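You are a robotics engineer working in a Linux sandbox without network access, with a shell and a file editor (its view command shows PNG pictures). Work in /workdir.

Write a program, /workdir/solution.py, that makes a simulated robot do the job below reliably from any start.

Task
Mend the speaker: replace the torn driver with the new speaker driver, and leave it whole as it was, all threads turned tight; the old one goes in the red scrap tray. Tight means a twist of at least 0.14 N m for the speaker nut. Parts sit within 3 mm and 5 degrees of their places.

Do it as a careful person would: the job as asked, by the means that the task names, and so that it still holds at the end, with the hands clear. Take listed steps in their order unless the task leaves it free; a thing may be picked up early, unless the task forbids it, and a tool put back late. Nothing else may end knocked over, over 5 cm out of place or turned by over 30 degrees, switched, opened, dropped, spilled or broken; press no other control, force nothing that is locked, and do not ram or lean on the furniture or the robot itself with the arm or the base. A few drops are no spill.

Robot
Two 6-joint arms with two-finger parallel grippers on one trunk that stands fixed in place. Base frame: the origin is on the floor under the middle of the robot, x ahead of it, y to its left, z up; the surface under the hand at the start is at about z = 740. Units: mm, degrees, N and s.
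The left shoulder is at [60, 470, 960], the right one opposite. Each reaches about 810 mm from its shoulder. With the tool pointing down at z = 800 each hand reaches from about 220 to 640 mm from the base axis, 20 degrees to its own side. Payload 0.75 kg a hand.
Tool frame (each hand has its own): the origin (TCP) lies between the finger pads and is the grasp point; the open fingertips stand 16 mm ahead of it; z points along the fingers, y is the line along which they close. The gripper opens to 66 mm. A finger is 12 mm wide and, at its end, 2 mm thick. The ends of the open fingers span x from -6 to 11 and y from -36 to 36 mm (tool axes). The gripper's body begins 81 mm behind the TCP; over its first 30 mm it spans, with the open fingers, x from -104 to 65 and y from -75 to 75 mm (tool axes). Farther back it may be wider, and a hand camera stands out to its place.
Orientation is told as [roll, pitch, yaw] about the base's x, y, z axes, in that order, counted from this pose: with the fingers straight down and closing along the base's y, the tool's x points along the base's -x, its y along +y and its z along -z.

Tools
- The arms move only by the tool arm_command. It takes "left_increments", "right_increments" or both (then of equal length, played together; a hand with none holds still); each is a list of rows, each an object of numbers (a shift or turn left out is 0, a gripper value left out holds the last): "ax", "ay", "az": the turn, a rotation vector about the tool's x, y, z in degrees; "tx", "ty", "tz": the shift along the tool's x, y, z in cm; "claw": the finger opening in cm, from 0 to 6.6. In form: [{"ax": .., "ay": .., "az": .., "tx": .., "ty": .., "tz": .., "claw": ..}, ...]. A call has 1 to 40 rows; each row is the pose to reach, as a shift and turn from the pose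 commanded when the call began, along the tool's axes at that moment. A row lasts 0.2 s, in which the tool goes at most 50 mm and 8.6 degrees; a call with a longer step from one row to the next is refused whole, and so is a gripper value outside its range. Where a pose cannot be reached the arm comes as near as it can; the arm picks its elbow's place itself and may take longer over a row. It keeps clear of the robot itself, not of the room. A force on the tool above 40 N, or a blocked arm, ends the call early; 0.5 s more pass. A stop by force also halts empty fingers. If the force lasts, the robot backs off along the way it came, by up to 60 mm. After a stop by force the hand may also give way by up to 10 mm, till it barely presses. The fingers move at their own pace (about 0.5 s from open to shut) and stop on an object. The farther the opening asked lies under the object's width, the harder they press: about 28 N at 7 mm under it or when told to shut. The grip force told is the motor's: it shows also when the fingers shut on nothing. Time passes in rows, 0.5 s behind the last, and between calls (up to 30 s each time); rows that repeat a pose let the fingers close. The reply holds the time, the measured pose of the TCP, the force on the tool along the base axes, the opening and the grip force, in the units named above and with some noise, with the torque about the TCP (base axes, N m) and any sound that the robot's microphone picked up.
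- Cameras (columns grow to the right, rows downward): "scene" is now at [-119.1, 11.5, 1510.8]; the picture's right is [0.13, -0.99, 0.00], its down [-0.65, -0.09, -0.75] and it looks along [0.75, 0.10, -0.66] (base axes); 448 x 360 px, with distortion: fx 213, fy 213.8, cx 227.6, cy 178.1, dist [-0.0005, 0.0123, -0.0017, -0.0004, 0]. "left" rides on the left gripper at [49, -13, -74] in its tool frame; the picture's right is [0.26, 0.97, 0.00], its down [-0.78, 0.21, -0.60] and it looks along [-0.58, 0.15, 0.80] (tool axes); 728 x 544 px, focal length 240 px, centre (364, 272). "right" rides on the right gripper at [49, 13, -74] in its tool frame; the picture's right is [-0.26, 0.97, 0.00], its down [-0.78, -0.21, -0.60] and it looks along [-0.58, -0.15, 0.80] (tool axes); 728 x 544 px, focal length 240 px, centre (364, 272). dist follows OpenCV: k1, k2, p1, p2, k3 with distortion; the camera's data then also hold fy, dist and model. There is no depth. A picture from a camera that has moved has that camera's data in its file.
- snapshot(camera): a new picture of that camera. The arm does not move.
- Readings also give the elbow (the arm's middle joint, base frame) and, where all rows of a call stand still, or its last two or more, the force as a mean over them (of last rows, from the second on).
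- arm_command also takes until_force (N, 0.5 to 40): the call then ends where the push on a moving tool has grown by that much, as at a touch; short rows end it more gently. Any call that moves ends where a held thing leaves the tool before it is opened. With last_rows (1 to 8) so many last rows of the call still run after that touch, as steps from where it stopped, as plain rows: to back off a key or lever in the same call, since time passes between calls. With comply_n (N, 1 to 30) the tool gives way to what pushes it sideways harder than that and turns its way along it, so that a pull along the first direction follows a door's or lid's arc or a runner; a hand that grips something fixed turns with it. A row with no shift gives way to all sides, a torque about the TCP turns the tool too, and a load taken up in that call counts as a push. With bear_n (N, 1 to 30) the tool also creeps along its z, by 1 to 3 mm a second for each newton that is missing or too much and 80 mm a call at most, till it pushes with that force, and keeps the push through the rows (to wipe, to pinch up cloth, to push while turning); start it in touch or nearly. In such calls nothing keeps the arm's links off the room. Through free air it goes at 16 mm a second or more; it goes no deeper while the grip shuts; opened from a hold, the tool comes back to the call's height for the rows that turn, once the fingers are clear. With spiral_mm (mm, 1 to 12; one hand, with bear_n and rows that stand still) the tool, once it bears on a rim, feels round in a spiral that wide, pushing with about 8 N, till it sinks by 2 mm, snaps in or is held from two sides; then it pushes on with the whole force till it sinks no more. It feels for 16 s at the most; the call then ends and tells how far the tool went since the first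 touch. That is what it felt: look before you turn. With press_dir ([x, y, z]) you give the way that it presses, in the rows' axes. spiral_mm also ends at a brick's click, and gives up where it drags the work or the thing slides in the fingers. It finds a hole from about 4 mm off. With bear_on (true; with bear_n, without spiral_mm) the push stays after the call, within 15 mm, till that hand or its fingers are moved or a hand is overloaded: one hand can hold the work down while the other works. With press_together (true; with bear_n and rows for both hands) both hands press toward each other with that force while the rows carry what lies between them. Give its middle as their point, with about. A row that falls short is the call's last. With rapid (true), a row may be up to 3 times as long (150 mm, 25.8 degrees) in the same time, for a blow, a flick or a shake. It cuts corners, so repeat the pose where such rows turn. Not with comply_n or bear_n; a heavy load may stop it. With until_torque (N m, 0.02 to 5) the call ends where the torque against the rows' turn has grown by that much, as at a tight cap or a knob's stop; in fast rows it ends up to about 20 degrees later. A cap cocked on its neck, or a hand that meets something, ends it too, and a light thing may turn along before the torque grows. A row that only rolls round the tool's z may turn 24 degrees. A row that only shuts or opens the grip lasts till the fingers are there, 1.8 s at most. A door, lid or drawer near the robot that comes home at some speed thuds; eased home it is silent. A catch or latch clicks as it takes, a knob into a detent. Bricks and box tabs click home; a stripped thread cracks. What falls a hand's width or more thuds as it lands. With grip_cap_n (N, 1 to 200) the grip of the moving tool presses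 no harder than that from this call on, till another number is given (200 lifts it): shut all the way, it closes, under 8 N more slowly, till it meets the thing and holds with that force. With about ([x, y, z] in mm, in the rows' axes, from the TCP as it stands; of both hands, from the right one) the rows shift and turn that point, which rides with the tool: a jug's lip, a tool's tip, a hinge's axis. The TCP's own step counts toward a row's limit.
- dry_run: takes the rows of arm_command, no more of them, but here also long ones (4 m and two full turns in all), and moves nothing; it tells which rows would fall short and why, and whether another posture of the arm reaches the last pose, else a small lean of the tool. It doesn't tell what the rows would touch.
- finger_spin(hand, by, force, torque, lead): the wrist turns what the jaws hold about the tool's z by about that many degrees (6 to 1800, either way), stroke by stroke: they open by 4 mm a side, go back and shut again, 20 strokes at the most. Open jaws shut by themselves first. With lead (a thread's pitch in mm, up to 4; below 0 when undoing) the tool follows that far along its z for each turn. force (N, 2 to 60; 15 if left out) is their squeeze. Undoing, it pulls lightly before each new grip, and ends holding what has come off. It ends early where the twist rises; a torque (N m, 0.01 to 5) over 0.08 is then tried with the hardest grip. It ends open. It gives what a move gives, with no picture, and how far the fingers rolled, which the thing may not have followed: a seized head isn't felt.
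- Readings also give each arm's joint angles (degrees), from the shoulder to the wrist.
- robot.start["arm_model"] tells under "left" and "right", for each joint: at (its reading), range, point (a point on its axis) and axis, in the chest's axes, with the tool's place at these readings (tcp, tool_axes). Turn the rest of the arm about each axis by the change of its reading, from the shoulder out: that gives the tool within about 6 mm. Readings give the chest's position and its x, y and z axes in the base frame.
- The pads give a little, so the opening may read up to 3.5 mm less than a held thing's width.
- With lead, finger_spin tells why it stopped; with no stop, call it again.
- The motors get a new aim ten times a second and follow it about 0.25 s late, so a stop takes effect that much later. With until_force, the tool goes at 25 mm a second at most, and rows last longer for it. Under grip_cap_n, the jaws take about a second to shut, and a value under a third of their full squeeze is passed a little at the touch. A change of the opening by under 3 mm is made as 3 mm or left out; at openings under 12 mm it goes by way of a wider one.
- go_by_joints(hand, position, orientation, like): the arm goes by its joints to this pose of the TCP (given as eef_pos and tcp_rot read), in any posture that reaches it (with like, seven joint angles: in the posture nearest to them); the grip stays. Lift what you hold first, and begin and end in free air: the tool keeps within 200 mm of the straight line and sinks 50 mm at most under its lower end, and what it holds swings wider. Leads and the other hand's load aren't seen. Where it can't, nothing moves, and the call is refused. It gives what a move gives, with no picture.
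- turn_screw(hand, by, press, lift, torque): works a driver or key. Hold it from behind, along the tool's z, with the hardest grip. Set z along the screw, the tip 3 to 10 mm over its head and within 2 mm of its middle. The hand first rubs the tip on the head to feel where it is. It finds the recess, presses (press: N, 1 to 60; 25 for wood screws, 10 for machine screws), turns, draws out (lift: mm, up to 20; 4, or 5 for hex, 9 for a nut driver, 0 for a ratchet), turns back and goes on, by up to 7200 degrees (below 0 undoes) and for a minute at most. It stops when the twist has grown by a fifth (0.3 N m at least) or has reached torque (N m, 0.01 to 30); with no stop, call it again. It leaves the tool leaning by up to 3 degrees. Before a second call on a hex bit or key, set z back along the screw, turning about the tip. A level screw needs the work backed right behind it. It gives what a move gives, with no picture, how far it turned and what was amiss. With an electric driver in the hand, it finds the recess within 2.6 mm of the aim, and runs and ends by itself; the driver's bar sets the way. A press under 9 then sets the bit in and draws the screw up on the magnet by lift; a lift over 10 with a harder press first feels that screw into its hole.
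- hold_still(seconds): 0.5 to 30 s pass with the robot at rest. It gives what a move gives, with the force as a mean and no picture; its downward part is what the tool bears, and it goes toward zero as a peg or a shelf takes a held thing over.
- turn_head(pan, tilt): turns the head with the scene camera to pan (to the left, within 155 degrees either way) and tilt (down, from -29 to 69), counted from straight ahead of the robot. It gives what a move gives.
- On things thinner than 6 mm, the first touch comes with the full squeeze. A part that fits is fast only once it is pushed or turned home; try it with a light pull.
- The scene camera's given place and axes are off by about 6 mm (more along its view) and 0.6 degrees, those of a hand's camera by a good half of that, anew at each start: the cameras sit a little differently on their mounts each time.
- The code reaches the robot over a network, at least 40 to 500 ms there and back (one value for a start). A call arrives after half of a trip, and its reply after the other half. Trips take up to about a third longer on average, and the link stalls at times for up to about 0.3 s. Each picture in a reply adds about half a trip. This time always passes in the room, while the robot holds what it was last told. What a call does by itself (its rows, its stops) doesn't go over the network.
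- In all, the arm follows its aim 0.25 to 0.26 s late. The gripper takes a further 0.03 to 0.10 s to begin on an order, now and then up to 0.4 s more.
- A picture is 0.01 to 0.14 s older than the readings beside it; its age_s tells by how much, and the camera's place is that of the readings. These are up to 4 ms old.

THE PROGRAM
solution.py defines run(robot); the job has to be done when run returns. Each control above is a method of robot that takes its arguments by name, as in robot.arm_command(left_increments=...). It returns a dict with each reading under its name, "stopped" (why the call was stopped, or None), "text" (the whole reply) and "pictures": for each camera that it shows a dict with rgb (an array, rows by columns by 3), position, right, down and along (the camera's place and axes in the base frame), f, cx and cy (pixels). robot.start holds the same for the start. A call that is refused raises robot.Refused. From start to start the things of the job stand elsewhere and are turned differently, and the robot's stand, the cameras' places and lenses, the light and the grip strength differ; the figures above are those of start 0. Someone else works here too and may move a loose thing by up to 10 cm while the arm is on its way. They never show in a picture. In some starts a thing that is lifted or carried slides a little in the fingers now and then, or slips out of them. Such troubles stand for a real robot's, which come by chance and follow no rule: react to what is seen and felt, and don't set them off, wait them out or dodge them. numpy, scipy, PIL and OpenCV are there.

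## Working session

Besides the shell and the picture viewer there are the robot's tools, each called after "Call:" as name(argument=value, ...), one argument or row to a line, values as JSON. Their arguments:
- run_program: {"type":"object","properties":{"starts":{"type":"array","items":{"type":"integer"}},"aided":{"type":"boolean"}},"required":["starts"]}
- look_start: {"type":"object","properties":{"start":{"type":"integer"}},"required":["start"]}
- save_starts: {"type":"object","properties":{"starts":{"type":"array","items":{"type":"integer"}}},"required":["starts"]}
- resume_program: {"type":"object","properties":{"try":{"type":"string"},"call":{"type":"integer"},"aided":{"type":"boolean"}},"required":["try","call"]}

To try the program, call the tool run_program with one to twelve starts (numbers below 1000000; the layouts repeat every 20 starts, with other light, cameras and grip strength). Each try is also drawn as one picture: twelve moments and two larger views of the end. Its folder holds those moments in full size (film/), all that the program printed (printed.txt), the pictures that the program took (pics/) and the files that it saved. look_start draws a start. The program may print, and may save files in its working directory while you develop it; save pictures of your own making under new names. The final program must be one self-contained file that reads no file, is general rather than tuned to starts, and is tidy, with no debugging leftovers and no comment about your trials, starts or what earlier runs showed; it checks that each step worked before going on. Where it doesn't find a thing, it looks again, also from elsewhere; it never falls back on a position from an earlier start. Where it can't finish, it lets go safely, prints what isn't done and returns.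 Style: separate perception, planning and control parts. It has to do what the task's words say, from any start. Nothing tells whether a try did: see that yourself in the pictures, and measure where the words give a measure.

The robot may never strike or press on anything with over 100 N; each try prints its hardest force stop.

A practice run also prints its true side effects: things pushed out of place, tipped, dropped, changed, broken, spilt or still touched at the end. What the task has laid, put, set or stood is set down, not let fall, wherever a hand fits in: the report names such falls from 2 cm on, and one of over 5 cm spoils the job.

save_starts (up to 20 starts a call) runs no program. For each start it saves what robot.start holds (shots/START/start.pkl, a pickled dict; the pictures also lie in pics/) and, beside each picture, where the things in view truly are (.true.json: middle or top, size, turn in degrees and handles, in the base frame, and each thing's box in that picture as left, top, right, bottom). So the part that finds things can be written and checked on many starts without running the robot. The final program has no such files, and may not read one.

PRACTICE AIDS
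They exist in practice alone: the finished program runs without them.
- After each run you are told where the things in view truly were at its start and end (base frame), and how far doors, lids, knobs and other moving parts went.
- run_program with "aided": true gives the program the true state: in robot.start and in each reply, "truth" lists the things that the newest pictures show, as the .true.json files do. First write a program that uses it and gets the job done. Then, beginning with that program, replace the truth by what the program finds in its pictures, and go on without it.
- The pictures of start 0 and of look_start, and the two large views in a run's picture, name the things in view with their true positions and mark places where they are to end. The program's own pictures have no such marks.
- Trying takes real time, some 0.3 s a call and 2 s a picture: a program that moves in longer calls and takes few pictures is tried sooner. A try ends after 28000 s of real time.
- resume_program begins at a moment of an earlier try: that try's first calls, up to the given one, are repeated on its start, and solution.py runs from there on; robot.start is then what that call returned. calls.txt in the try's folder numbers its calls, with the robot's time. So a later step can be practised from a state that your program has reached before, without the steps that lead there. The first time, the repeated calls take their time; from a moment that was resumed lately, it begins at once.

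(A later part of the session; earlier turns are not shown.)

```bash
cd /workdir; cat src/22_parts.py src/26_survey.py; cat sl.sh cl.sh; ls runs | tail -30
```

```text
# =============================================================================
# Perception: what the parts look like
# =============================================================================

TABLE, BOARD = 740.0, 750.0
TRAY_FLOOR = 4.0
SEAM = 46.0              # heights over the speaker's foot: where the grille meets the body,
DECK = 51.0              # the deck with the wells,
PLATE_SEAT = 61.0        # the underside of the clamp plate,
NUT_SEAT = 70.0          # its top,
STUD_TOP = 79.0          # and the tips of the studs
GRILLE_HEIGHT, PLATE_HEIGHT, DRIVER_HEIGHT, NUT_HEIGHT = 42.0, 9.0, 26.0, 12.0
FLANGE = 16.3            # where a driver's magnet ends and its flange begins
DRIVER_SEAT = PLATE_SEAT - DRIVER_HEIGHT
WELL_X, STUD_X = 27.0, 70.0
DOT_PITCH = 3.55         # of the holes in the grille's top
THREAD, PITCH = 5.0, 0.8  # how far a nut rises till it is free, and with each turn

SOLID, DARK, TEAL, BRIGHT, BRASS, BROWN, RED = range(7)


class Outline:
    """Points on a part's edges, in its own frame (origin under its middle, x along it).

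    Each edge parts a high from a low region of one colour layer; high and low lead from the
    edge into them, at most by depth. An edge counts only where its wall faces the camera.
    """

    FIELDS = ("points", "tangents", "high", "low", "wall", "depth", "layer")

    def __init__(self, *fields):
        for name, values in zip(self.FIELDS, fields):
            setattr(self, name, values)

    def __add__(self, other):
        return type(self)(*(np.concatenate([getattr(self, n), getattr(other, n)]) for n in self.FIELDS))

    def __getitem__(self, chosen):
        return type(self)(*(getattr(self, n)[chosen] for n in self.FIELDS))

    def __len__(self):
        return len(self.points)

    def thinned(self, count):
        return self[::max(1, len(self) // count)]

    def at(self, x, z):
        moved = self[:]
        moved.points = self.points + [x, 0, z]
        return moved

    def faces(self, eye):
        """Which edges show from these eye positions, given in the part's frame."""
        towards = unit(np.asarray(eye)[..., None, :] - self.points)
        from_above = (towards[..., 2] > 0.12) | (self.high[:, 2] != 0)
        return from_above & (((towards * self.wall).sum(axis=-1) > 0.06) | ~self.wall.any(axis=1))


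class Silhouette(Outline):
    """The edges of convex pieces, for a part that may be seen from any side.

    An edge counts where it parts a face that is seen from one that is not, unless the sight
    comes from its blind side: a direction, and the cosine of the angle round that.
    """

    FIELDS = Outline.FIELDS + ("blind", "cosine")

    def faces(self, eye):
        towards = unit(np.asarray(eye)[..., None, :] - self.points)
        low, wall, blind = (np.einsum("...ni,ni->...n", towards, way) for way in (self.low, self.wall, self.blind))
        return (np.abs(low) < np.abs(wall)) & (blind < self.cosine)

    def thinned(self, count):
        return self[:3 * count]

    def posed(self, pose):
        moved = self[np.random.default_rng(0).permutation(len(self))]
        for name in ("points", "tangents", "high", "low", "wall", "blind"):
            setattr(moved, name, getattr(moved, name) @ pose.R.T)
        moved.points += pose.p
        return moved


def prism(layer, bottom, top, *section):
    """The silhouette of an upright piece; its section is given as for an edge."""
    corners, rows = np.vstack([edge("face", layer, z, *section).points for z in (bottom, top)]), []
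    hull = ConvexHull(corners)
    for face, k in np.argwhere(hull.neighbors > np.arange(len(hull.neighbors))[:, None]):
        start, end = corners[np.delete(hull.simplices[face], k)]
        one, other = hull.equations[[face, hull.neighbors[face, k]], :3]
        out, count = one + other, int(np.linalg.norm(end - start) / 5) + 1
        if one @ other < 0.999:
            rows += [(start + (end - start) * (n + 0.5) / count, unit(end - start), -unit(out), unit(out),
                      (one - other) / np.linalg.norm(out), (top - bottom) / 2, layer, UP, 1.0) for n in range(count)]
    return Silhouette(*map(np.array, zip(*rows)))


def painted(outline):
    """Edges on a part's top, as a piece of its silhouette."""
    ups = np.tile(UP, (len(outline), 1))
    return Silhouette(outline.points, outline.tangents, outline.high, outline.low, 100 * ups,
                      outline.depth, outline.layer, -ups, np.full(len(ups), -0.35))


def edge(kind, layer, z, radius, half_x=None, half_y=None, depth=8.0):
    """A level edge round a circle or a rounded rectangle.

    Kinds: "face" bounds a top, "hole" an opening in it, "far" a top where it stands out against
    the background, "foot" and "brim" the lower and upper end of a wall's colour.
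    """
    straight = np.array([(half_x or radius) - radius, (half_y or radius) - radius])
    per_corner = int(np.clip(radius / 1.3, 3, 9))
    points, normals = [], []
    for quarter, corner in enumerate(([1, 1], [-1, 1], [-1, -1], [1, -1])):
        for angle in np.radians(90 * (quarter + (np.arange(per_corner) + 0.5) / per_corner)):
            normals.append([np.cos(angle), np.sin(angle)])
            points.append(straight * corner + radius * np.array(normals[-1]))
    for axis, spacing in ((0, 3.0), (1, 7.0)):
        length = straight[1 - axis]
        for sign in (1, -1):
            for along in np.linspace(-length, length, int(2 * length / spacing)):
                normals.append(np.roll([sign, 0], axis))
                points.append(np.roll([sign * (straight[axis] + radius), along], axis))
    count = len(points)
    out, up = np.c_[normals, np.zeros(count)], np.tile(UP, (count, 1))
    high, low, wall = {"face": (-out, out, 0 * out), "hole": (out, -out, 0 * out), "far": (-out, out, -out),
                       "foot": (up, out, out), "brim": (-up, up, out)}[kind]
    return Outline(np.c_[points, np.full(count, z)], np.cross(UP, out), high, low, wall,
                   np.full(count, depth), np.full(count, layer))


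def ends(outline):
    return outline[np.abs(outline.tangents[:, 1]) > 0.5]


def sides(outline):
    return outline[np.abs(outline.tangents[:, 1]) <= 0.5]


CASE = (6.0, 90.0, 27.8)
GRILLE = edge("far", DARK, GRILLE_HEIGHT - 1, *CASE, depth=20) + edge("foot", DARK, 0, *CASE, depth=20)
PLATE_TOP = (sides(edge("face", BRIGHT, PLATE_HEIGHT, 5.8, 83.0, 23.0))
             + ends(edge("far", BRIGHT, PLATE_HEIGHT, 5.8, 83.0, 23.0))
             + edge("hole", BRIGHT, PLATE_HEIGHT, 15.8, depth=5).at(WELL_X, 0)
             + edge("hole", BRIGHT, PLATE_HEIGHT, 15.8, depth=5).at(-WELL_X, 0))
PLATE = PLATE_TOP + edge("far", SOLID, PLATE_HEIGHT, 5.8, 83.0, 23.0) + edge("foot", SOLID, 0, 5.8, 83.0, 23.0)
NUT = edge("far", BRASS, NUT_HEIGHT - 0.5, 11.0, depth=6) + edge("foot", BRASS, 0.8, 11.0, depth=6)
CONE = edge("hole", BRIGHT, DRIVER_HEIGHT - 0.8, 16.2, depth=2) + edge("face", BRIGHT, DRIVER_HEIGHT - 1.9, 5.1, depth=4)
DRIVER = CONE + edge("far", SOLID, DRIVER_HEIGHT - 0.6, 20.0, depth=10)
TORN_FACE = edge("hole", BROWN, DRIVER_HEIGHT - 0.8, 16.2, depth=2)
TORN_TOP = TORN_FACE + edge("far", BROWN, DRIVER_HEIGHT - 0.4, 20.0, depth=2)
TORN = TORN_TOP + edge("foot", BROWN, FLANGE, 20.0, depth=2)
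TRAY = edge("far", RED, 20.0, 8.0, 45.0, 50.0, depth=20) + edge("foot", RED, 0, 8.0, 45.0, 50.0, depth=15)

FOOT = edge("foot", TEAL, 0, *CASE, depth=20)
CLOSED = FOOT + edge("brim", TEAL, SEAM, *CASE, depth=20) + edge("far", DARK, SEAM + GRILLE_HEIGHT - 1, *CASE, depth=20)
NEAR_END = ends(edge("brim", TEAL, SEAM, 4.0, 87.3, 25.0, depth=6))
PLATED = FOOT + NEAR_END + PLATE_TOP.at(0, PLATE_SEAT)
BARE = (FOOT + NEAR_END + sides(edge("far", DARK, SEAM, 6.0, 89.5, 27.3, depth=20))
        + ends(edge("far", DARK, DECK - 0.7, 4.0, 87.3, 25.0, depth=20)))
WELL = edge("face", TEAL, DECK - 0.5, 14.2, depth=6)


class Shape:
    """A way in which a thing can lie: its looks, its size and how far over its foot the fingertips hold it.

    A tipped thing comes onto its next shape by a swing about its y axis.
    """

    def __init__(self, outline, size, tip_z=0.0, swing=0.0, then=None, veer=0.0):
        self.outline, self.tip_z = outline, tip_z
        self.swing, self.then, self.veer = swing, then, veer    # veer: how the next shape is turned against this one
        self.half, self.height = np.array(size[:2]) / 2, size[2]
        self.width, self.round = size[1], size[0] == size[1]
        self.period = 360.0 if isinstance(outline, Silhouette) else 180.0
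        self.play = 0.0 if self.round else 6.0 if max(size) > 60 else 90.0     # how roughly a sweep tells its yaw
        self.solid = (Solid.drum(self.half[0], 0, self.height, 1.0) if self.round
                      else Solid.box(*self.half, 0, self.height, 1.0))


def toppled(silhouette, rotation, middle, *handling, **more):
    """The shape of a part that has toppled by this rotation, centred under a point of its axis."""
    axes = turn(rotation)
    outline = silhouette.posed(Pose(-np.r_[middle * axes[:2, 2], (silhouette.points @ axes[2]).min()], axes))
    return Shape(outline, np.abs(outline.points).max(axis=0) * [2, 2, 1], *handling, **more)


def driver_shapes(outline, face, flange):
    """A driver stands on its magnet, lies on its side or rests on its flange, which has this colour."""
    size, magnet = (40, 40, DRIVER_HEIGHT), prism(DARK, 0, FLANGE, 13.7)
    magnet.cosine = np.sin(np.arctan2(FLANGE - magnet.points[:, 2] + 0.5, 12.0))
    rim = prism(flange, FLANGE, DRIVER_HEIGHT - 0.6, 20.0)
    rim = rim[rim.tangents[:, 2] == 0][::2]
    rim.blind = unit(rim.points * [1, 1, 0])                # the flange shows well only beside the magnet
    rim.cosine = np.where(rim.points[:, 2] > FLANGE + 1, -1.0, 0.6)
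    upright = Shape(outline, size, 18.5)
    side = toppled(magnet + rim + painted(face), (0, -69, 0), 21.0, 10.5, 69.0, upright)
    flipped = (edge("far", DARK, DRIVER_HEIGHT, 13.7) + edge("foot", DARK, DRIVER_HEIGHT - FLANGE, 13.7, depth=5)
               + (edge("far", flange, DRIVER_HEIGHT - FLANGE, 20.0) + edge("foot", flange, 0.5, 20.0))[::2])
    return [upright, side, Shape(flipped, size, 1.5, 90.0, side)]


def nut_shapes():
    upright = Shape(NUT, (22, 22, NUT_HEIGHT), 2.0)
    return [upright, toppled(prism(BRASS, 0.4, NUT_HEIGHT - 0.4, 11.0), (0, -90, 0), NUT_HEIGHT / 2, 7.0, 65.0, upright)]


def grille_shapes():
    """From its back and from its side alike, the grille gets onto its rim by way of its end."""
    size, body = (180, 56, GRILLE_HEIGHT), prism(DARK, 0, GRILLE_HEIGHT - 0.5, *CASE)
    upright = Shape(GRILLE, size, 10.0)
    end = toppled(body, (0, -90, 0), GRILLE_HEIGHT / 2, 140.0, 90.0, upright)
    return [upright, Shape(GRILLE, size, 25.0, 90.0, end), toppled(body, (90, 0, 0), GRILLE_HEIGHT / 2, 38.0, 90.0, end, veer=90.0), end]


# =============================================================================
# Perception: keeping track of the things and of the arms' misreading
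# =============================================================================

MISREADING = np.array([1.5, 1.5, 2.0, 3.0, 3.0, 2.5])    # of each joint, in degrees
DRIFT = np.array([0.012, 0.015, 0.015, 0.02, 0.02, 0.015])  # its change over a degree of travel
LEVEL = [0, 1, 5]                                        # the steps open to a thing that stands
FIT_ERROR = np.array([0.25, 0.25, 0.6, 0.4, 0.4, 0.1])   # of a match, at the thing's top
SIZE_ERROR = 0.0025                                      # of the angle, in radians, that a thing spans


class Survey:
    """A Kalman filter over each joint's misreading and each standing thing's x, y and yaw.

    Things stand level on known heights, so each look at one also tells how the arm is misread.
    """

    def __init__(self, hands, things):
        self.hands, self.things = hands, things
        self.slots = {hand: 6 * k + np.arange(6) for k, hand in enumerate(hands)}
        self.slots.update({thing: 6 * len(hands) + 3 * k + np.arange(3) for k, thing in enumerate(things)})
        self.doubt = np.diag(np.r_[np.tile(MISREADING ** 2, len(hands)), np.zeros(3 * len(things))])
        self.postures = {hand: hand.q.copy() for hand in hands}

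    def follow(self, hand):
        """Allows for the misreading having changed with the posture."""
        travel = np.abs(hand.q - self.postures[hand])
        travel[1:5] += 0.5 * travel[1:].max()
        slot = self.slots[hand]
        self.doubt[slot, slot] += DRIFT ** 2 * travel
        self.postures[hand] = hand.q.copy()

    def distrust(self, hand):
        """Allows for the misreading being other than was thought."""
        slot = self.slots[hand]
        self.doubt[slot, slot] += 0.3 * MISREADING ** 2

    def carried(self, hand, point):
        """The step that each degree of misreading gives to a point that rides with the hand."""
        tool, jacobian = hand.chain.forward(hand.q + hand.offset)
        jacobian[:3] += np.radians(np.cross(jacobian[3:].T, point - tool.p).T)
        slopes = np.zeros((6, len(self.doubt)))
        slopes[:, self.slots[hand]] = jacobian
        return slopes

    def apparent(self, hand, thing):
        """How each unknown moves the thing as the hand's camera sees it."""
        slopes = -self.carried(hand, thing.pose.p)
        slopes[LEVEL, self.slots[thing]] = 1.0
        return slopes

    def spread(self, hand, thing):
        """The covariance of the step from where the camera should see the thing to where it does."""
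        slopes, errors = self.apparent(hand, thing), np.diag(FIT_ERROR)
        errors[:3, 3:] = np.radians(np.cross(errors[3:, 3:], -0.8 * thing.height * UP).T)
        sight = thing.pose.p - hand.pose.apply(nominal_mount(hand.side).p)
        depth = np.r_[sight * np.linalg.norm(sight) * SIZE_ERROR / thing.half.max(), 0, 0, 0]
        return slopes @ self.doubt @ slopes.T + errors @ errors.T + np.outer(depth, depth)

    def place(self, thing, pose, error, hand=None):
        """Starts a thing afresh at a pose, which may have been told by a hand."""
        thing.pose = Pose.level(pose.p, pose.yaw)
        change = np.eye(len(self.doubt))
        change[self.slots[thing]] = self.carried(hand, pose.p)[LEVEL] if hand else 0.0
        self.doubt = change @ self.doubt @ change.T
        self.loosen(thing, error)

    def face(self, thing, yaw):
        """Of a long thing's two like ends, counts as its front the one that points nearer to yaw."""
        thing.pose = Pose.level(thing.pose.p, yaw + wrap(thing.pose.yaw - yaw, 180.0))

    def loosen(self, thing, error):
        """Allows for the thing having shifted by about error mm, and turned to match."""
        slot = self.slots[thing]
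        self.doubt[slot, slot] += np.square([error, error, 0.0 if thing.round else min(0.7 * error, 20.0)])

    def swing(self, thing, pivot, angle):
        """Allows for the thing having turned by about this angle round a point."""
        step = angle * np.r_[np.radians(np.cross(UP, thing.pose.p - pivot))[:2], 1.0]
        self.doubt[np.ix_(self.slots[thing], self.slots[thing])] += np.outer(step, step)

    def learn(self, hand, thing, match):
        """Takes in a match from the picture that this hand has just taken."""
        seen = hand.pose.inverse() @ match.pose
        total = np.zeros(len(self.doubt))
        for _ in range(3):
            slopes = self.apparent(hand, thing)
            step = thing.pose.step_to(hand.pose @ seen) + slopes @ total
            gain = self.doubt @ slopes.T @ np.linalg.inv(np.eye(6) + match.weight @ self.spread(hand, thing))
            change = gain @ (match.weight @ step + match.pull) - total
            self.shift(change)
            total += change
        self.doubt -= gain @ match.weight @ slopes @ self.doubt
        self.doubt = (self.doubt + self.doubt.T) / 2

    def shift(self, change):
        for hand in self.hands:
            hand.offset = hand.offset + change[self.slots[hand]]
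        for thing in self.things:
            if thing.pose is not None:
                x, y, yaw = change[self.slots[thing]]
                thing.pose = thing.pose.moved(np.array([x, y, 0, 0, 0, yaw]))
# short log
sh lg.sh $1 | grep -v '^ [lr] #' | grep -v '^ at \|^ settle\|proud\|XERR' | grep -v '^SEE.*share=\(0\.[789]\|1\).*surprise [0-9]$\|^SEE.*share=\(0\.[6789]\|1\).*held \[-\?[01]\.[0-9]* -\?0\.[0-9]* -\?[01]\.' | cut -c1-${2:-190}
# cl.sh run 'from regex' 'to regex' [width]
d=$(ls -d runs/$1* | tail -1)
sed -n "/$2/,/$3/p" $d/log.txt | sed "s/\.0\([ ,>]\)/\1/g; s/  */ /g; s/\[ /[/g; s/ \]/]/g; s/ t=[0-9.]*//; s/<body/<b/; s/<clamp/<c/; s/{'rapid': True}/R/; s/{'until_torque': \([0-9.]*\)}/UT\1/; s/{'rapid': True, 'until_torque': \([0-9.]*\)}/RUT\1/; s/(the readings are from after the stop)//" | grep -v '^ at \|^ settle' | cut -c1-${4:-250}
033_start71
033_start74
033_start75
033_start76
033_start78
034_start60
034_start63
034_start66
034_start69
034_start70
034_start81
034_start82
034_start84
034_start85
034_start87
034_start92
034_start93
035_start93
036_start105
036_start107
036_start108
036_start110
036_start111
036_start113
036_start114
036_start115
036_start116
036_start117
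036_start118
036_start119
```

```bash
cd /workdir; for d in runs/036_*; do echo "== $d"; grep -n 'TROUBLE\|WRING' $d/log.txt | cut -c1-260; cat $d/printed.txt | cut -c1-200; done
```

```text
== runs/036_start105
422:TROUBLE the clamp plate has slid to the fingertips 
695:WRING 0.075 [0.09 0.04 0.18 0.17 0.16 0.14 0.06 0.   0.07 0.09 0.07 0.   0.01] 0.171
728:WRING 0.075 [0.07 0.1  0.22 0.13 0.05 0.04 0.13 0.09 0.07 0.08 0.06 0.04 0.09] 0.149
759:TROUBLE the fingers did not hold the nut 
812:WRING 0.075 [ 0.15  0.09 -0.   -0.03 -0.02  0.05  0.14  0.15  0.11  0.04  0.12 -0.01  0.08  0.15  0.19  0.21] 0.182
870:WRING 0.075 [0.05 0.03 0.01 0.07 0.03 0.1  0.07 0.11 0.11 0.11 0.1  0.1  0.13 0.19 0.13 0.22] 0.181
A nut is turned tight with 0.18 N m.
A nut is turned tight with 0.18 N m.
The speaker is mended and the torn driver lies in the scrap tray.
== runs/036_start107
38:TROUBLE the right hand was stopped 
47:TROUBLE the right hand cannot reach [376.  90. 902.] 
659:WRING 0.083 [0.   0.09 0.07 0.09 0.23 0.2  0.14] 0.19
721:WRING 0.083 [ 0.05  0.08  0.04  0.06  0.09  0.09  0.11 -0.02  0.13  0.09  0.13  0.05  0.14  0.11  0.2   0.2   0.15] 0.183
745:TROUBLE the grille slipped out of the fingers 
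A nut is turned tight with 0.19 N m.
A nut is turned tight with 0.18 N m.
The speaker is mended and the torn driver lies in the scrap tray.
== runs/036_start108
424:TROUBLE the clamp plate has slid to the fingertips 
563:TROUBLE the nut was not where it had been 
685:WRING 0.095 [-0.    0.1   0.08  0.22  0.14  0.17  0.17  0.15  0.11  0.06  0.07  0.03 -0.    0.09] 0.177
724:WRING 0.095 [ 0.01 -0.03  0.07  0.05  0.14  0.14  0.11  0.1   0.1   0.06  0.02  0.01  0.05  0.02  0.02  0.05] 0.128
755:WRING 0.095 [ 0.17  0.11  0.16  0.06  0.   -0.07  0.06  0.17  0.14  0.15 -0.06  0.  ] 0.152
797:WRING 0.095 [ 0.   -0.01  0.04  0.01  0.03 -0.02  0.07  0.  ] 0.029
836:WRING 0.095 [0.05 0.05 0.07 0.06 0.04 0.1  0.08 0.06 0.13 0.08 0.12 0.09 0.1  0.13 0.24 0.2 ] 0.19
A nut is turned tight with 0.15 N m.
A nut is turned tight with 0.19 N m.
The speaker is mended and the torn driver lies in the scrap tray.
== runs/036_start110
422:TROUBLE the clamp plate has slid to the fingertips 
675:WRING 0.089 [-0.02  0.06  0.01  0.11  0.08  0.22  0.26] 0.187
735:WRING 0.089 [0.14 0.16 0.17 0.21] 0.181
A nut is turned tight with 0.19 N m.
A nut is turned tight with 0.18 N m.
The speaker is mended and the torn driver lies in the scrap tray.
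== runs/036_start111
623:WRING 0.086 [0.06 0.07 0.02 0.06 0.04 0.09 0.09 0.1  0.21 0.15 0.01 0.03 0.04 0.03 0.05 0.01 0.08 0.01] 0.155
660:WRING 0.086 [0.09 0.01 0.1  0.08 0.1  0.06 0.09 0.09 0.13 0.11 0.09 0.13 0.16 0.19 0.1 ] 0.164
693:WRING 0.086 [ 0.15  0.09  0.12  0.    0.02  0.12  0.11  0.11  0.15  0.17 -0.02  0.11  0.05] 0.142
731:TROUBLE the fingers did not hold the nut 
781:WRING 0.086 [ 0.15  0.12  0.08  0.03  0.   -0.07  0.    0.16  0.12  0.05  0.05 -0.04] 0.119
814:WRING 0.086 [ 0.07  0.13  0.13  0.11  0.12  0.1   0.09  0.04 -0.01  0.07  0.09  0.09  0.14] 0.125
842:TROUBLE the nut does not sit in its place 
867:TROUBLE the nut slipped out of the fingers 
873:TROUBLE the nut is out of reach 
874:TROUBLE the nut is out of reach 
875:TROUBLE the nut is out of reach 
876:TROUBLE the nut is out of reach 
877:TROUBLE the nut is out of reach 
Gave up screwing the second nut on and tight, as the nut is out of reach.
Not done: screwing the second nut on and tight; screwing the first nut tight; pressing the grille on; putting the speaker back; making sure that the grille is latched; drawing the hands back.
== runs/036_start113
540:TROUBLE the left hand was stopped 
550:TROUBLE the left hand was stopped 
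675:WRING 0.074 [0.02 0.03 0.12 0.07 0.14 0.23 0.19] 0.186
720:WRING 0.074 [ 0.   -0.01 -0.07  0.02  0.05  0.05  0.02  0.04] 0.04
759:WRING 0.074 [0.01 0.01 0.05 0.12 0.1  0.09 0.03 0.13 0.06 0.08 0.1  0.1  0.14 0.14 0.14 0.13] 0.14
786:WRING 0.074 [0.12 0.03 0.01 0.05 0.14 0.11 0.18 0.14 0.21 0.19] 0.181
A nut is turned tight with 0.19 N m.
A nut is turned tight with 0.18 N m.
The speaker is mended and the torn driver lies in the scrap tray.
== runs/036_start114
601:WRING 0.071 [ 0.06 -0.    0.06  0.1   0.14  0.18  0.22  0.26] 0.22
670:WRING 0.071 [0.03 0.03 0.07 0.05 0.06 0.03 0.03 0.05 0.05 0.07 0.12 0.07 0.08 0.12 0.09 0.16 0.19 0.11 0.16 0.2  0.21] 0.192
A nut is turned tight with 0.22 N m.
A nut is turned tight with 0.19 N m.
The speaker is mended and the torn driver lies in the scrap tray.
== runs/036_start115
33:TROUBLE the new driver slipped out of the fingers 
87:TROUBLE the new driver was not found 
88:TROUBLE the new driver is in the way 
89:TROUBLE the new driver is in the way 
90:TROUBLE the new driver is in the way 
91:TROUBLE the new driver is in the way 
92:TROUBLE the new driver is in the way 
93:TROUBLE the new driver is in the way 
Gave up bringing the speaker within reach of both hands, as the new driver is in the way.
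Not done: bringing the speaker within reach of both hands; taking the grille off; bringing the new driver within reach; taking the first nut off; taking the second nut off; taking the clamp plate off;
== runs/036_start116
269:TROUBLE the nut slipped out of the fingers 
299:TROUBLE the left hand was stopped 
303:TROUBLE the nut slipped out of the fingers 
670:WRING 0.09 [0.04 0.04 0.05 0.02 0.05 0.04 0.09 0.08 0.21 0.13 0.05 0.09 0.06 0.03 0.05 0.11 0.07 0.08 0.12] 0.14
703:WRING 0.09 [0.13 0.17 0.11 0.09 0.12 0.12 0.13 0.15 0.11 0.13 0.09 0.08] 0.136
716:WRING 0.09 [0.22 0.18 0.16] 0.187
782:WRING 0.09 [0.07 0.04 0.08 0.06 0.03 0.06 0.06 0.09 0.07 0.1  0.1  0.15 0.12 0.11 0.14 0.22 0.18 0.2 ] 0.2
A nut is turned tight with 0.19 N m.
A nut is turned tight with 0.20 N m.
The speaker is mended and the torn driver lies in the scrap tray.
== runs/036_start117
631:WRING 0.076 [-0.    0.07  0.07  0.07  0.23  0.17  0.22] 0.204
686:WRING 0.076 [0.1  0.12 0.18 0.16 0.16 0.18 0.18 0.13 0.1  0.06 0.   0.11 0.14] 0.175
707:WRING 0.076 [-0.02 -0.    0.08  0.14  0.21  0.18  0.2 ] 0.199
A nut is turned tight with 0.20 N m.
A nut is turned tight with 0.20 N m.
The speaker is mended and the torn driver lies in the scrap tray.
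== runs/036_start118
640:WRING 0.095 [0.08 0.13 0.17 0.1  0.08 0.06 0.07 0.09 0.1  0.16 0.13 0.17 0.1 ] 0.151
651:TROUBLE the nut does not sit in its place 
689:TROUBLE the nut slipped out of the fingers 
745:TROUBLE the nut was not found 
784:TROUBLE the nut was not found 
823:TROUBLE the nut was not found 
862:TROUBLE the nut was not found 
901:TROUBLE the nut was not found 
940:TROUBLE the nut was not found 
Gave up screwing the second nut on and tight, as the nut was not found.
Not done: screwing the second nut on and tight; screwing the first nut tight; pressing the grille on; putting the speaker back; making sure that the grille is latched; drawing the hands back.
== runs/036_start119
550:TROUBLE the nut is out of reach 
691:WRING 0.07 [ 0.07  0.09  0.15  0.15  0.14  0.2   0.06  0.03 -0.04  0.03  0.13  0.22  0.13] 0.163
704:WRING 0.07 [0.21 0.22 0.23] 0.218
798:WRING 0.07 [0.01 0.05 0.01 0.04 0.02 0.05 0.07 0.04 0.02 0.03 0.05 0.01 0.05 0.04 0.07 0.02 0.05 0.04 0.06 0.08 0.1  0.08 0.03 0.09 0.13 0.1  0.08 0.11 0.04 0.14 0.15 0.19 0.21] 0.186
802:TROUBLE the grille is out of reach 
A nut is turned tight with 0.22 N m.
A nut is turned tight with 0.19 N m.
The speaker is mended and the torn driver lies in the scrap tray.
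```

```bash
cd /workdir; cat dev/wr.py; ls runs/036_start108; cat runs/036_start108/*.txt | tail -0; ls dev
```

```text
import re,glob,sys,numpy as np
for d in sorted(sum((glob.glob(f'/workdir/runs/{p}*') for p in sys.argv[1:]),[])):
    step=None;seq=[];ref={};g=0
    for l in open(d+'/log.txt'):
        m=re.match(r'==== STEP (\d+)',l)
        if m: step=int(m.group(1));seq=[]
        if step not in(12,13): continue
        if l.startswith('  l #'):
            p=np.array(re.search(r'p=\[([^\]]*)\]',l).group(1).split(),float)
            N=[tuple(map(float,x)) for x in re.findall(r'<nut ([-\d.]+) ([-\d.]+) ([-\d.]+) y([-\d.]+)',l)];b=re.search(r'<body \S+ \S+ \S+ y([-\d.]+)',l)
            N=[n for n in N if np.hypot(n[0]-p[0],n[1]-p[1])<25]
            if N and b:
                a=N[0][3]-float(b.group(1));q=float(re.search(r'q6=([-\d]+)',l).group(1))
                if "{'until_torque': 0.09}" in l: seq=[(a,q)];g=re.search(r' g=([\d.]+)',l).group(1)
                elif ' n=6 ' in l: seq.append((a,q))
        if l.startswith('WRING') and seq:
            tw=np.array(re.search(r'\[([^\]]*)\]',l).group(1).split(),float);r=ref.setdefault(step,seq[0][0])
            w=lambda a:int(round(-((a-r+180)%360-180)))
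            print(d[-8:],step,g,l.split()[1],l.split()[-1],w(seq[0][0]),' '.join(f"{w(a)}:{int(round(t*100))}" for (a,q),t in zip(seq[1:],tw)))
calls.txt
ck00.pkl
ck01.pkl
ck02.pkl
ck03.pkl
ck04.pkl
ck05.pkl
ck06.pkl
ck07.pkl
ck08.pkl
ck09.pkl
ck10.pkl
ck11.pkl
ck12.pkl
ck13.pkl
ck14.pkl
ck15.pkl
ck16.pkl
ck17.pkl
film
film.png
log.txt
pics
printed.txt
see001.jpg
see002.jpg
see003.jpg
see004.jpg
see005.jpg
see006.jpg
see007.jpg
see008.jpg
see009.jpg
see010.jpg
see011.jpg
see012.jpg
see013.jpg
see014.jpg
see015.jpg
see016.jpg
see017.jpg
see018.jpg
see019.jpg
see020.jpg
see021.jpg
see022.jpg
see023.jpg
see024.jpg
see025.jpg
see026.jpg
see027.jpg
see028.jpg
see029.jpg
see030.jpg
see031.jpg
see032.jpg
see033.jpg
see034.jpg
see035.jpg
see036.jpg
see037.jpg
see038.jpg
see039.jpg
see040.jpg
see041.jpg
see042.jpg
see043.jpg
see044.jpg
see045.jpg
see046.jpg
see047.jpg
see048.jpg
see049.jpg
see050.jpg
see051.jpg
see052.jpg
see053.jpg
see054.jpg
see055.jpg
see056.jpg
see057.jpg
see058.jpg
see059.jpg
see060.jpg
see061.jpg
see062.jpg
see063.jpg
see064.jpg
see065.jpg
see066.jpg
see067.jpg
see068.jpg
see069.jpg
see070.jpg
see071.jpg
see072.jpg
see073.jpg
see074.jpg
see075.jpg
see076.jpg
see077.jpg
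see078.jpg
see079.jpg
see080.jpg
see081.jpg
see082.jpg
see083.jpg
see084.jpg
see085.jpg
see086.jpg
see087.jpg
see088.jpg
see089.jpg
see090.jpg
see091.jpg
see092.jpg
see093.jpg
see094.jpg
see095.jpg
see096.jpg
see097.jpg
see098.jpg
see099.jpg
see100.jpg
see101.jpg
see102.jpg
see103.jpg
solution.py
start.pkl
base.py
cal.py
cal13.pkl
cal19.pkl
cal2.py
cal4.pkl
calb13.pkl
calb19.pkl
calb4.pkl
ck.py
col.py
dims.py
drift.py
e1.py
e2.py
e3.py
e4.py
e5.py
e6.py
e7.py
e8.py
ef.py
env.py
fing.pkl
fing.py
h93.py
hack.py
lib.py
lifts.py
mont.py
n1.py
n2.py
off.py
p31.py
p32.py
p33.py
p34.py
p35.py
plancheck.py
plancheck2.py
reach.py
sees.py
show.py
slips.py
state12.pkl
sub.py
swingcheck.py
tip.py
wr.py
```

```bash
cd /workdir; python3 dev/wr.py 036 034 | cut -c1-230
```

```text
_start60 12 32.7 0.078 0.198 0 3:9 7:12 10:17 13:13 13:10 14:13 14:17 14:2 14:11 14:17 15:21 17:21
_start60 13 33.6 0.078 0.11 0 4:6 7:1 11:6 13:3 17:5 20:6 24:7 28:11 31:2 35:7 38:4 41:7 45:7 48:13 52:7 55:9 59:8 62:8 66:6 70:11 73:10 77:7 81:14 84:11
_start60 13 32.0 0.078 0.182 84 84:19 87:24 90:11
_start63 12 33.1 0.076 0.147 0 5:4 9:7 13:5 17:7 19:15 21:20 21:8 22:10 22:0 22:-6 22:3 22:10 23:18 24:9 29:4
_start63 12 32.7 0.076 0.128 28 28:9 29:18 30:5 33:6 37:6 40:2 43:8 46:15 49:10 52:13 55:13 56:11
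_start63 12 33.1 0.076 0.18 56 56:11 59:10 61:13 64:11 67:18 68:18 69:17
_start63 13 32.8 0.076 0.181 0 2:4 6:5 8:5 12:0 15:-1 19:7 23:-7 26:-1 29:4 32:2 36:-8 40:-4 44:-2 47:-2 51:-5 55:9 58:9 61:21 64:24
_start66 12 30.5 0.099 0.13 0 3:3 6:3 9:6 11:3 14:0 16:2 19:7 21:8 22:17 23:14 24:6 24:8 23:1 23:4 23:-3 23:3 23:1 24:2 25:20
_start66 12 30.8 0.099 0.14 24 24:14 25:17 26:10 26:15 26:8 26:8 26:-1 26:-3 26:-4 26:13 26:11 26:12
_start66 12 31.3 0.099 0.167 27 27:14 26:20 27:16 27:12 27:12 27:4 27:4 27:-4 27:12 27:11 27:19 27:14
_start66 13 30.6 0.099 0.027 0 4:-2 7:1 11:-4 14:-4 18:4 21:1 25:2 28:-2
_start66 13 30.4 0.099 0.165 30 34:0 37:-5 40:3 44:3 47:7 51:6 54:2 57:8 61:4 64:12 67:8 70:10 73:17 76:14 79:13 82:18 84:17 87:14 90:14 94:8 98:7 101:10
_start66 13 30.6 0.099 0.13 102 101:13 101:2 101:0 101:1 101:-1 101:14 101:18 101:3 102:18 102:13 101:4 101:10 101:5 101:1 101:3 102:13 101:15
_start66 13 30.9 0.099 0.179 102 102:16 102:11 101:6 101:3 101:-9 102:6 103:15 106:15 108:11 111:20 114:14 118:19 118:21
_start69 12 32.6 0.092 0.191 0 3:1 7:8 9:10 12:9 14:11 17:3 19:5 22:11 24:19 25:20 25:18
_start69 13 33.2 0.092 0.18 0 3:4 6:2 10:9 13:5 15:4 18:13 21:6 25:10 27:6 30:10 33:12 37:7 40:4 43:17 46:19 49:18
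_start70 12 28.9 0.087 0.176 0 5:1 8:2 12:-1 15:7 16:9 17:10 16:-2 16:-2 17:8 17:10 19:16 21:10 23:20 24:16 24:17 24:13 24:6 24:3 24:-5 25:5 24:9
_start70 12 29.1 0.087 0.183 24 24:-2 24:-5 24:1 24:14 24:17 25:21 25:17
_start70 13 29.0 0.087 0.143 0 4:4 7:0 10:4 14:3 18:11 21:8 24:8 27:8 31:9 34:13 37:11 41:7 44:13 46:12 48:18 52:6 55:3 58:12 61:0 65:11
_start70 13 29.1 0.087 0.19 65 65:12 65:4 65:5 65:9 67:14 69:13 72:16 74:14 77:15 80:16 83:11 86:17 89:18 92:22
_start81 12 32.6 0.097 0.179 0 3:3 6:3 9:12 10:8 10:3 10:3 10:-7 11:1 13:7 16:3 19:6 22:-2 26:8 28:6 31:15 33:19 36:19 39:14 41:17 43:19 43:13 44:16 45:18 46:9 46:13
_start81 12 33.5 0.097 0.202 46 46:5 46:6 46:2 46:2 46:15 46:19 47:18 47:23
_start81 13 32.8 0.097 0.014 0 3:-3 7:-1 11:0 14:1 18:1 22:2 26:-1 30:-1
_start81 13 32.4 0.097 0.109 28 31:7 34:2 37:5 40:11 43:5 47:8 50:10 53:8 56:10 60:5 63:2 66:9 70:6 73:13 77:6 80:12 84:10 87:12 91:12
_start81 13 32.8 0.097 0.198 91 91:16 92:20 94:24
_start82 12 28.7 0.086 0.137 0 4:-1 7:-5 11:3 15:4 18:8 20:13 22:10 24:8 25:12 26:9 26:19 27:7 27:2 27:4 27:-1 27:3 28:15
_start82 12 29.4 0.086 0.102 28 29:12 29:10 30:7 30:10 32:3 33:1 33:8 33:4 34:15 35:6 37:9 41:6 43:10
_start82 12 28.0 0.086 0.17 43 43:14 43:17 44:18 44:15 44:6 45:11 45:9 46:15 47:8 47:10 47:11 47:19
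_start82 13 29.5 0.086 0.192 0 5:1 9:7 13:3 17:2 21:4 25:3 30:7 34:3 38:2 41:2 46:1 49:7 53:9 56:5 60:10 64:16 68:16 72:19 76:13 80:15 84:16 87:20 91:22
_start84 12 31.3 0.1 0.136 0 4:5 7:4 11:5 15:12 18:12 22:16 26:11 29:8 33:13 36:18 40:1 43:1 47:2 51:2 55:0
_start84 12 31.4 0.1 0.171 -165 -163:5 -159:7 -156:11 -153:7 -150:-2 -147:5 -144:3 -141:14 -139:8 -137:19 -137:16 -136:17 -136:10 -136:11 -136:1 -136:9 -135:13 -135:10 -134:10 -134:14
_start84 13 30.4 0.1 0.206 0 2:-1 6:0 9:3 13:8 16:5 20:6 23:6 27:5 29:-3 33:0 37:0 40:2 43:6 46:-2 50:14 53:4 57:6 60:4 64:6 67:4 70:5 74:8 77:13 81:15 84:19 87:19 89:24
_start87 12 33.0 0.086 0.209 0 1:1 1:4 4:3 7:1 10:3 13:10 16:6 19:22 20:22 20:18
_start87 13 32.9 0.086 0.239 0 4:6 7:6 10:8 13:9 17:10 20:13 24:12 27:15 30:15 34:21 37:12 39:9 43:10 45:19 48:22 51:31
_start92 12 33.1 0.084 0.199 0 3:2 7:2 10:13 12:9 12:11 12:10 13:0 13:10 13:5 13:12 15:16 17:22 19:22
_start92 13 33.5 0.084 0.204 0 3:9 7:9 10:12 14:12 17:17 20:13 24:15 27:12 31:17 34:15 37:18 41:20 44:23
start105 12 28.2 0.075 0.171 0 3:9 7:4 9:18 12:17 14:16 14:14 16:6 20:0 25:7 27:9 28:7 28:0 28:1
start105 12 28.0 0.075 0.149 28 28:7 29:10 30:22 32:13 36:5 38:4 40:13 41:9 41:7 42:8 42:6 42:4 43:9
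start105 12 27.9 0.075 0.182 42 43:15 43:9 43:0 43:-3 43:-2 43:5 43:14 43:15 43:11 43:4 43:12 43:-1 43:8 43:15 43:19 43:21
start105 13 28.3 0.075 0.181 0 4:5 8:3 12:1 17:7 21:3 25:10 29:7 33:11 37:11 42:11 46:10 50:10 54:13 58:19 62:13 66:22
start107 12 32.6 0.083 0.19 0 4:0 7:9 9:7 11:9 14:23 16:20 17:14
start107 13 33.2 0.083 0.183 0 4:5 8:8 11:4 15:6 18:9 22:9 25:11 28:-2 32:13 35:9 38:13 41:5 45:14 48:11 51:20 55:20 58:15
start108 12 32.9 0.095 0.177 0 4:0 8:10 12:8 15:22 18:14 21:17 23:17 23:15 23:11 24:6 24:7 24:3 24:0 24:9
start108 12 33.5 0.095 0.128 24 24:1 24:-3 24:7 24:5 24:14 24:14 25:11 25:10 25:10 25:6 25:2 25:1 26:5 27:2 30:2 32:5
start108 12 32.9 0.095 0.152 32 33:17 33:11 32:16 32:6 32:0 33:-7 33:6 33:17 33:14 33:15 33:-6 33:0
start108 13 32.9 0.095 0.029 0 3:0 7:-1 11:4 15:1 19:3 23:-2 25:7 29:0
start108 13 33.4 0.095 0.19 64 67:5 71:5 74:7 77:6 81:4 85:10 88:8 92:6 96:13 98:8 101:12 105:9 109:10 112:13 116:24 119:20
start110 12 29.0 0.089 0.187 0 4:-2 8:6 12:1 15:11 19:8 22:22 25:26
start110 13 28.7 0.089 0.181 0 4:14 8:16 11:17 15:21
start111 12 29.7 0.086 0.155 0 3:6 4:7 5:2 5:6 5:4 6:9 8:9 11:10 13:21 14:15 14:1 15:3 15:4 16:3 16:5 17:1 17:8 20:1
start111 12 29.8 0.086 0.164 20 20:9 21:1 25:10 28:8 31:10 34:6 37:9 40:9 43:13 45:11 47:9 50:13 51:16 52:19 53:10
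start111 12 29.5 0.086 0.142 52 52:15 53:9 53:12 53:0 53:2 54:12 55:11 56:11 57:15 57:17 58:-2 58:11 58:5
start111 12 30.0 0.086 0.119 57 57:15 57:12 57:8 57:3 57:0 57:-7 57:0 58:16 58:12 58:5 58:5 58:-4
start111 12 30.0 0.086 0.125 60 61:7 62:13 64:13 65:11 66:12 66:10 67:9 67:4 67:-1 67:7 67:9 67:9 68:14
start113 12 32.5 0.074 0.186 0 4:2 7:3 11:12 14:7 17:14 20:23 22:19
start113 13 32.9 0.074 0.04 0 3:0 7:-1 11:-7 15:2 18:5 22:5 26:2 29:4
start113 13 32.6 0.074 0.14 48 52:1 56:1 59:5 63:12 67:10 72:9 76:3 80:13 84:6 88:8 92:10 96:10 100:14 104:14 107:14 111:13
start113 13 32.7 0.074 0.181 111 111:12 111:3 112:1 112:5 113:14 116:11 118:18 120:14 123:21 126:19
start114 12 33.0 0.071 0.22 0 4:6 8:0 12:6 15:10 19:14 21:18 23:22 25:26
start114 13 32.8 0.071 0.192 0 4:3 8:3 12:7 16:5 20:6 22:3 27:3 30:5 34:5 38:7 42:12 46:7 50:8 54:12 58:9 61:16 64:19 67:11 71:16 75:20 78:21
start116 12 31.0 0.09 0.14 0 3:4 6:4 9:5 12:2 15:5 18:4 20:9 22:8 24:21 25:13 25:5 29:9 32:6 36:3 39:5 43:11 44:7 44:8 45:12
start116 12 31.0 0.09 0.136 47 49:13 52:17 55:11 58:9 60:12 63:12 66:13 69:15 70:11 71:13 72:9 72:8
start116 12 31.1 0.09 0.187 72 72:22 71:18 71:16
start116 13 31.1 0.09 0.2 0 2:7 5:4 8:8 11:6 15:3 18:6 21:6 24:9 27:7 30:10 33:10 36:15 38:12 41:11 44:14 47:22 49:18 51:20
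start117 12 33.3 0.076 0.204 0 4:0 8:7 11:7 14:7 16:23 19:17 21:22
start117 13 32.6 0.076 0.175 0 3:10 7:12 10:18 14:16 17:16 21:18 24:18 25:13 25:10 25:6 25:0 25:11 25:14
start117 13 33.4 0.076 0.199 23 23:-2 23:0 23:8 22:14 25:21 28:18 30:20
start118 12 33.4 0.095 0.151 0 4:8 7:13 8:17 8:10 9:8 9:6 9:7 9:9 11:10 13:16 13:13 13:17 13:10
start119 12 32.9 0.07 0.163 0 4:7 8:9 11:15 13:15 14:14 14:20 15:6 15:3 15:-4 15:3 15:13 16:22 16:13
start119 12 33.0 0.07 0.218 16 17:21 17:22 17:23
start119 13 32.5 0.07 0.186 0 4:1 8:5 13:1 17:4 21:2 25:5 30:7 34:4 38:2 42:3 46:5 50:1 54:5 58:4 62:7 66:2 66:5 67:4 69:6 72:8 76:10 80:8 84:3 88:9 92:13 96:10 99:8 104:11 107:4 110:14 114:15 118:19 121:21
```

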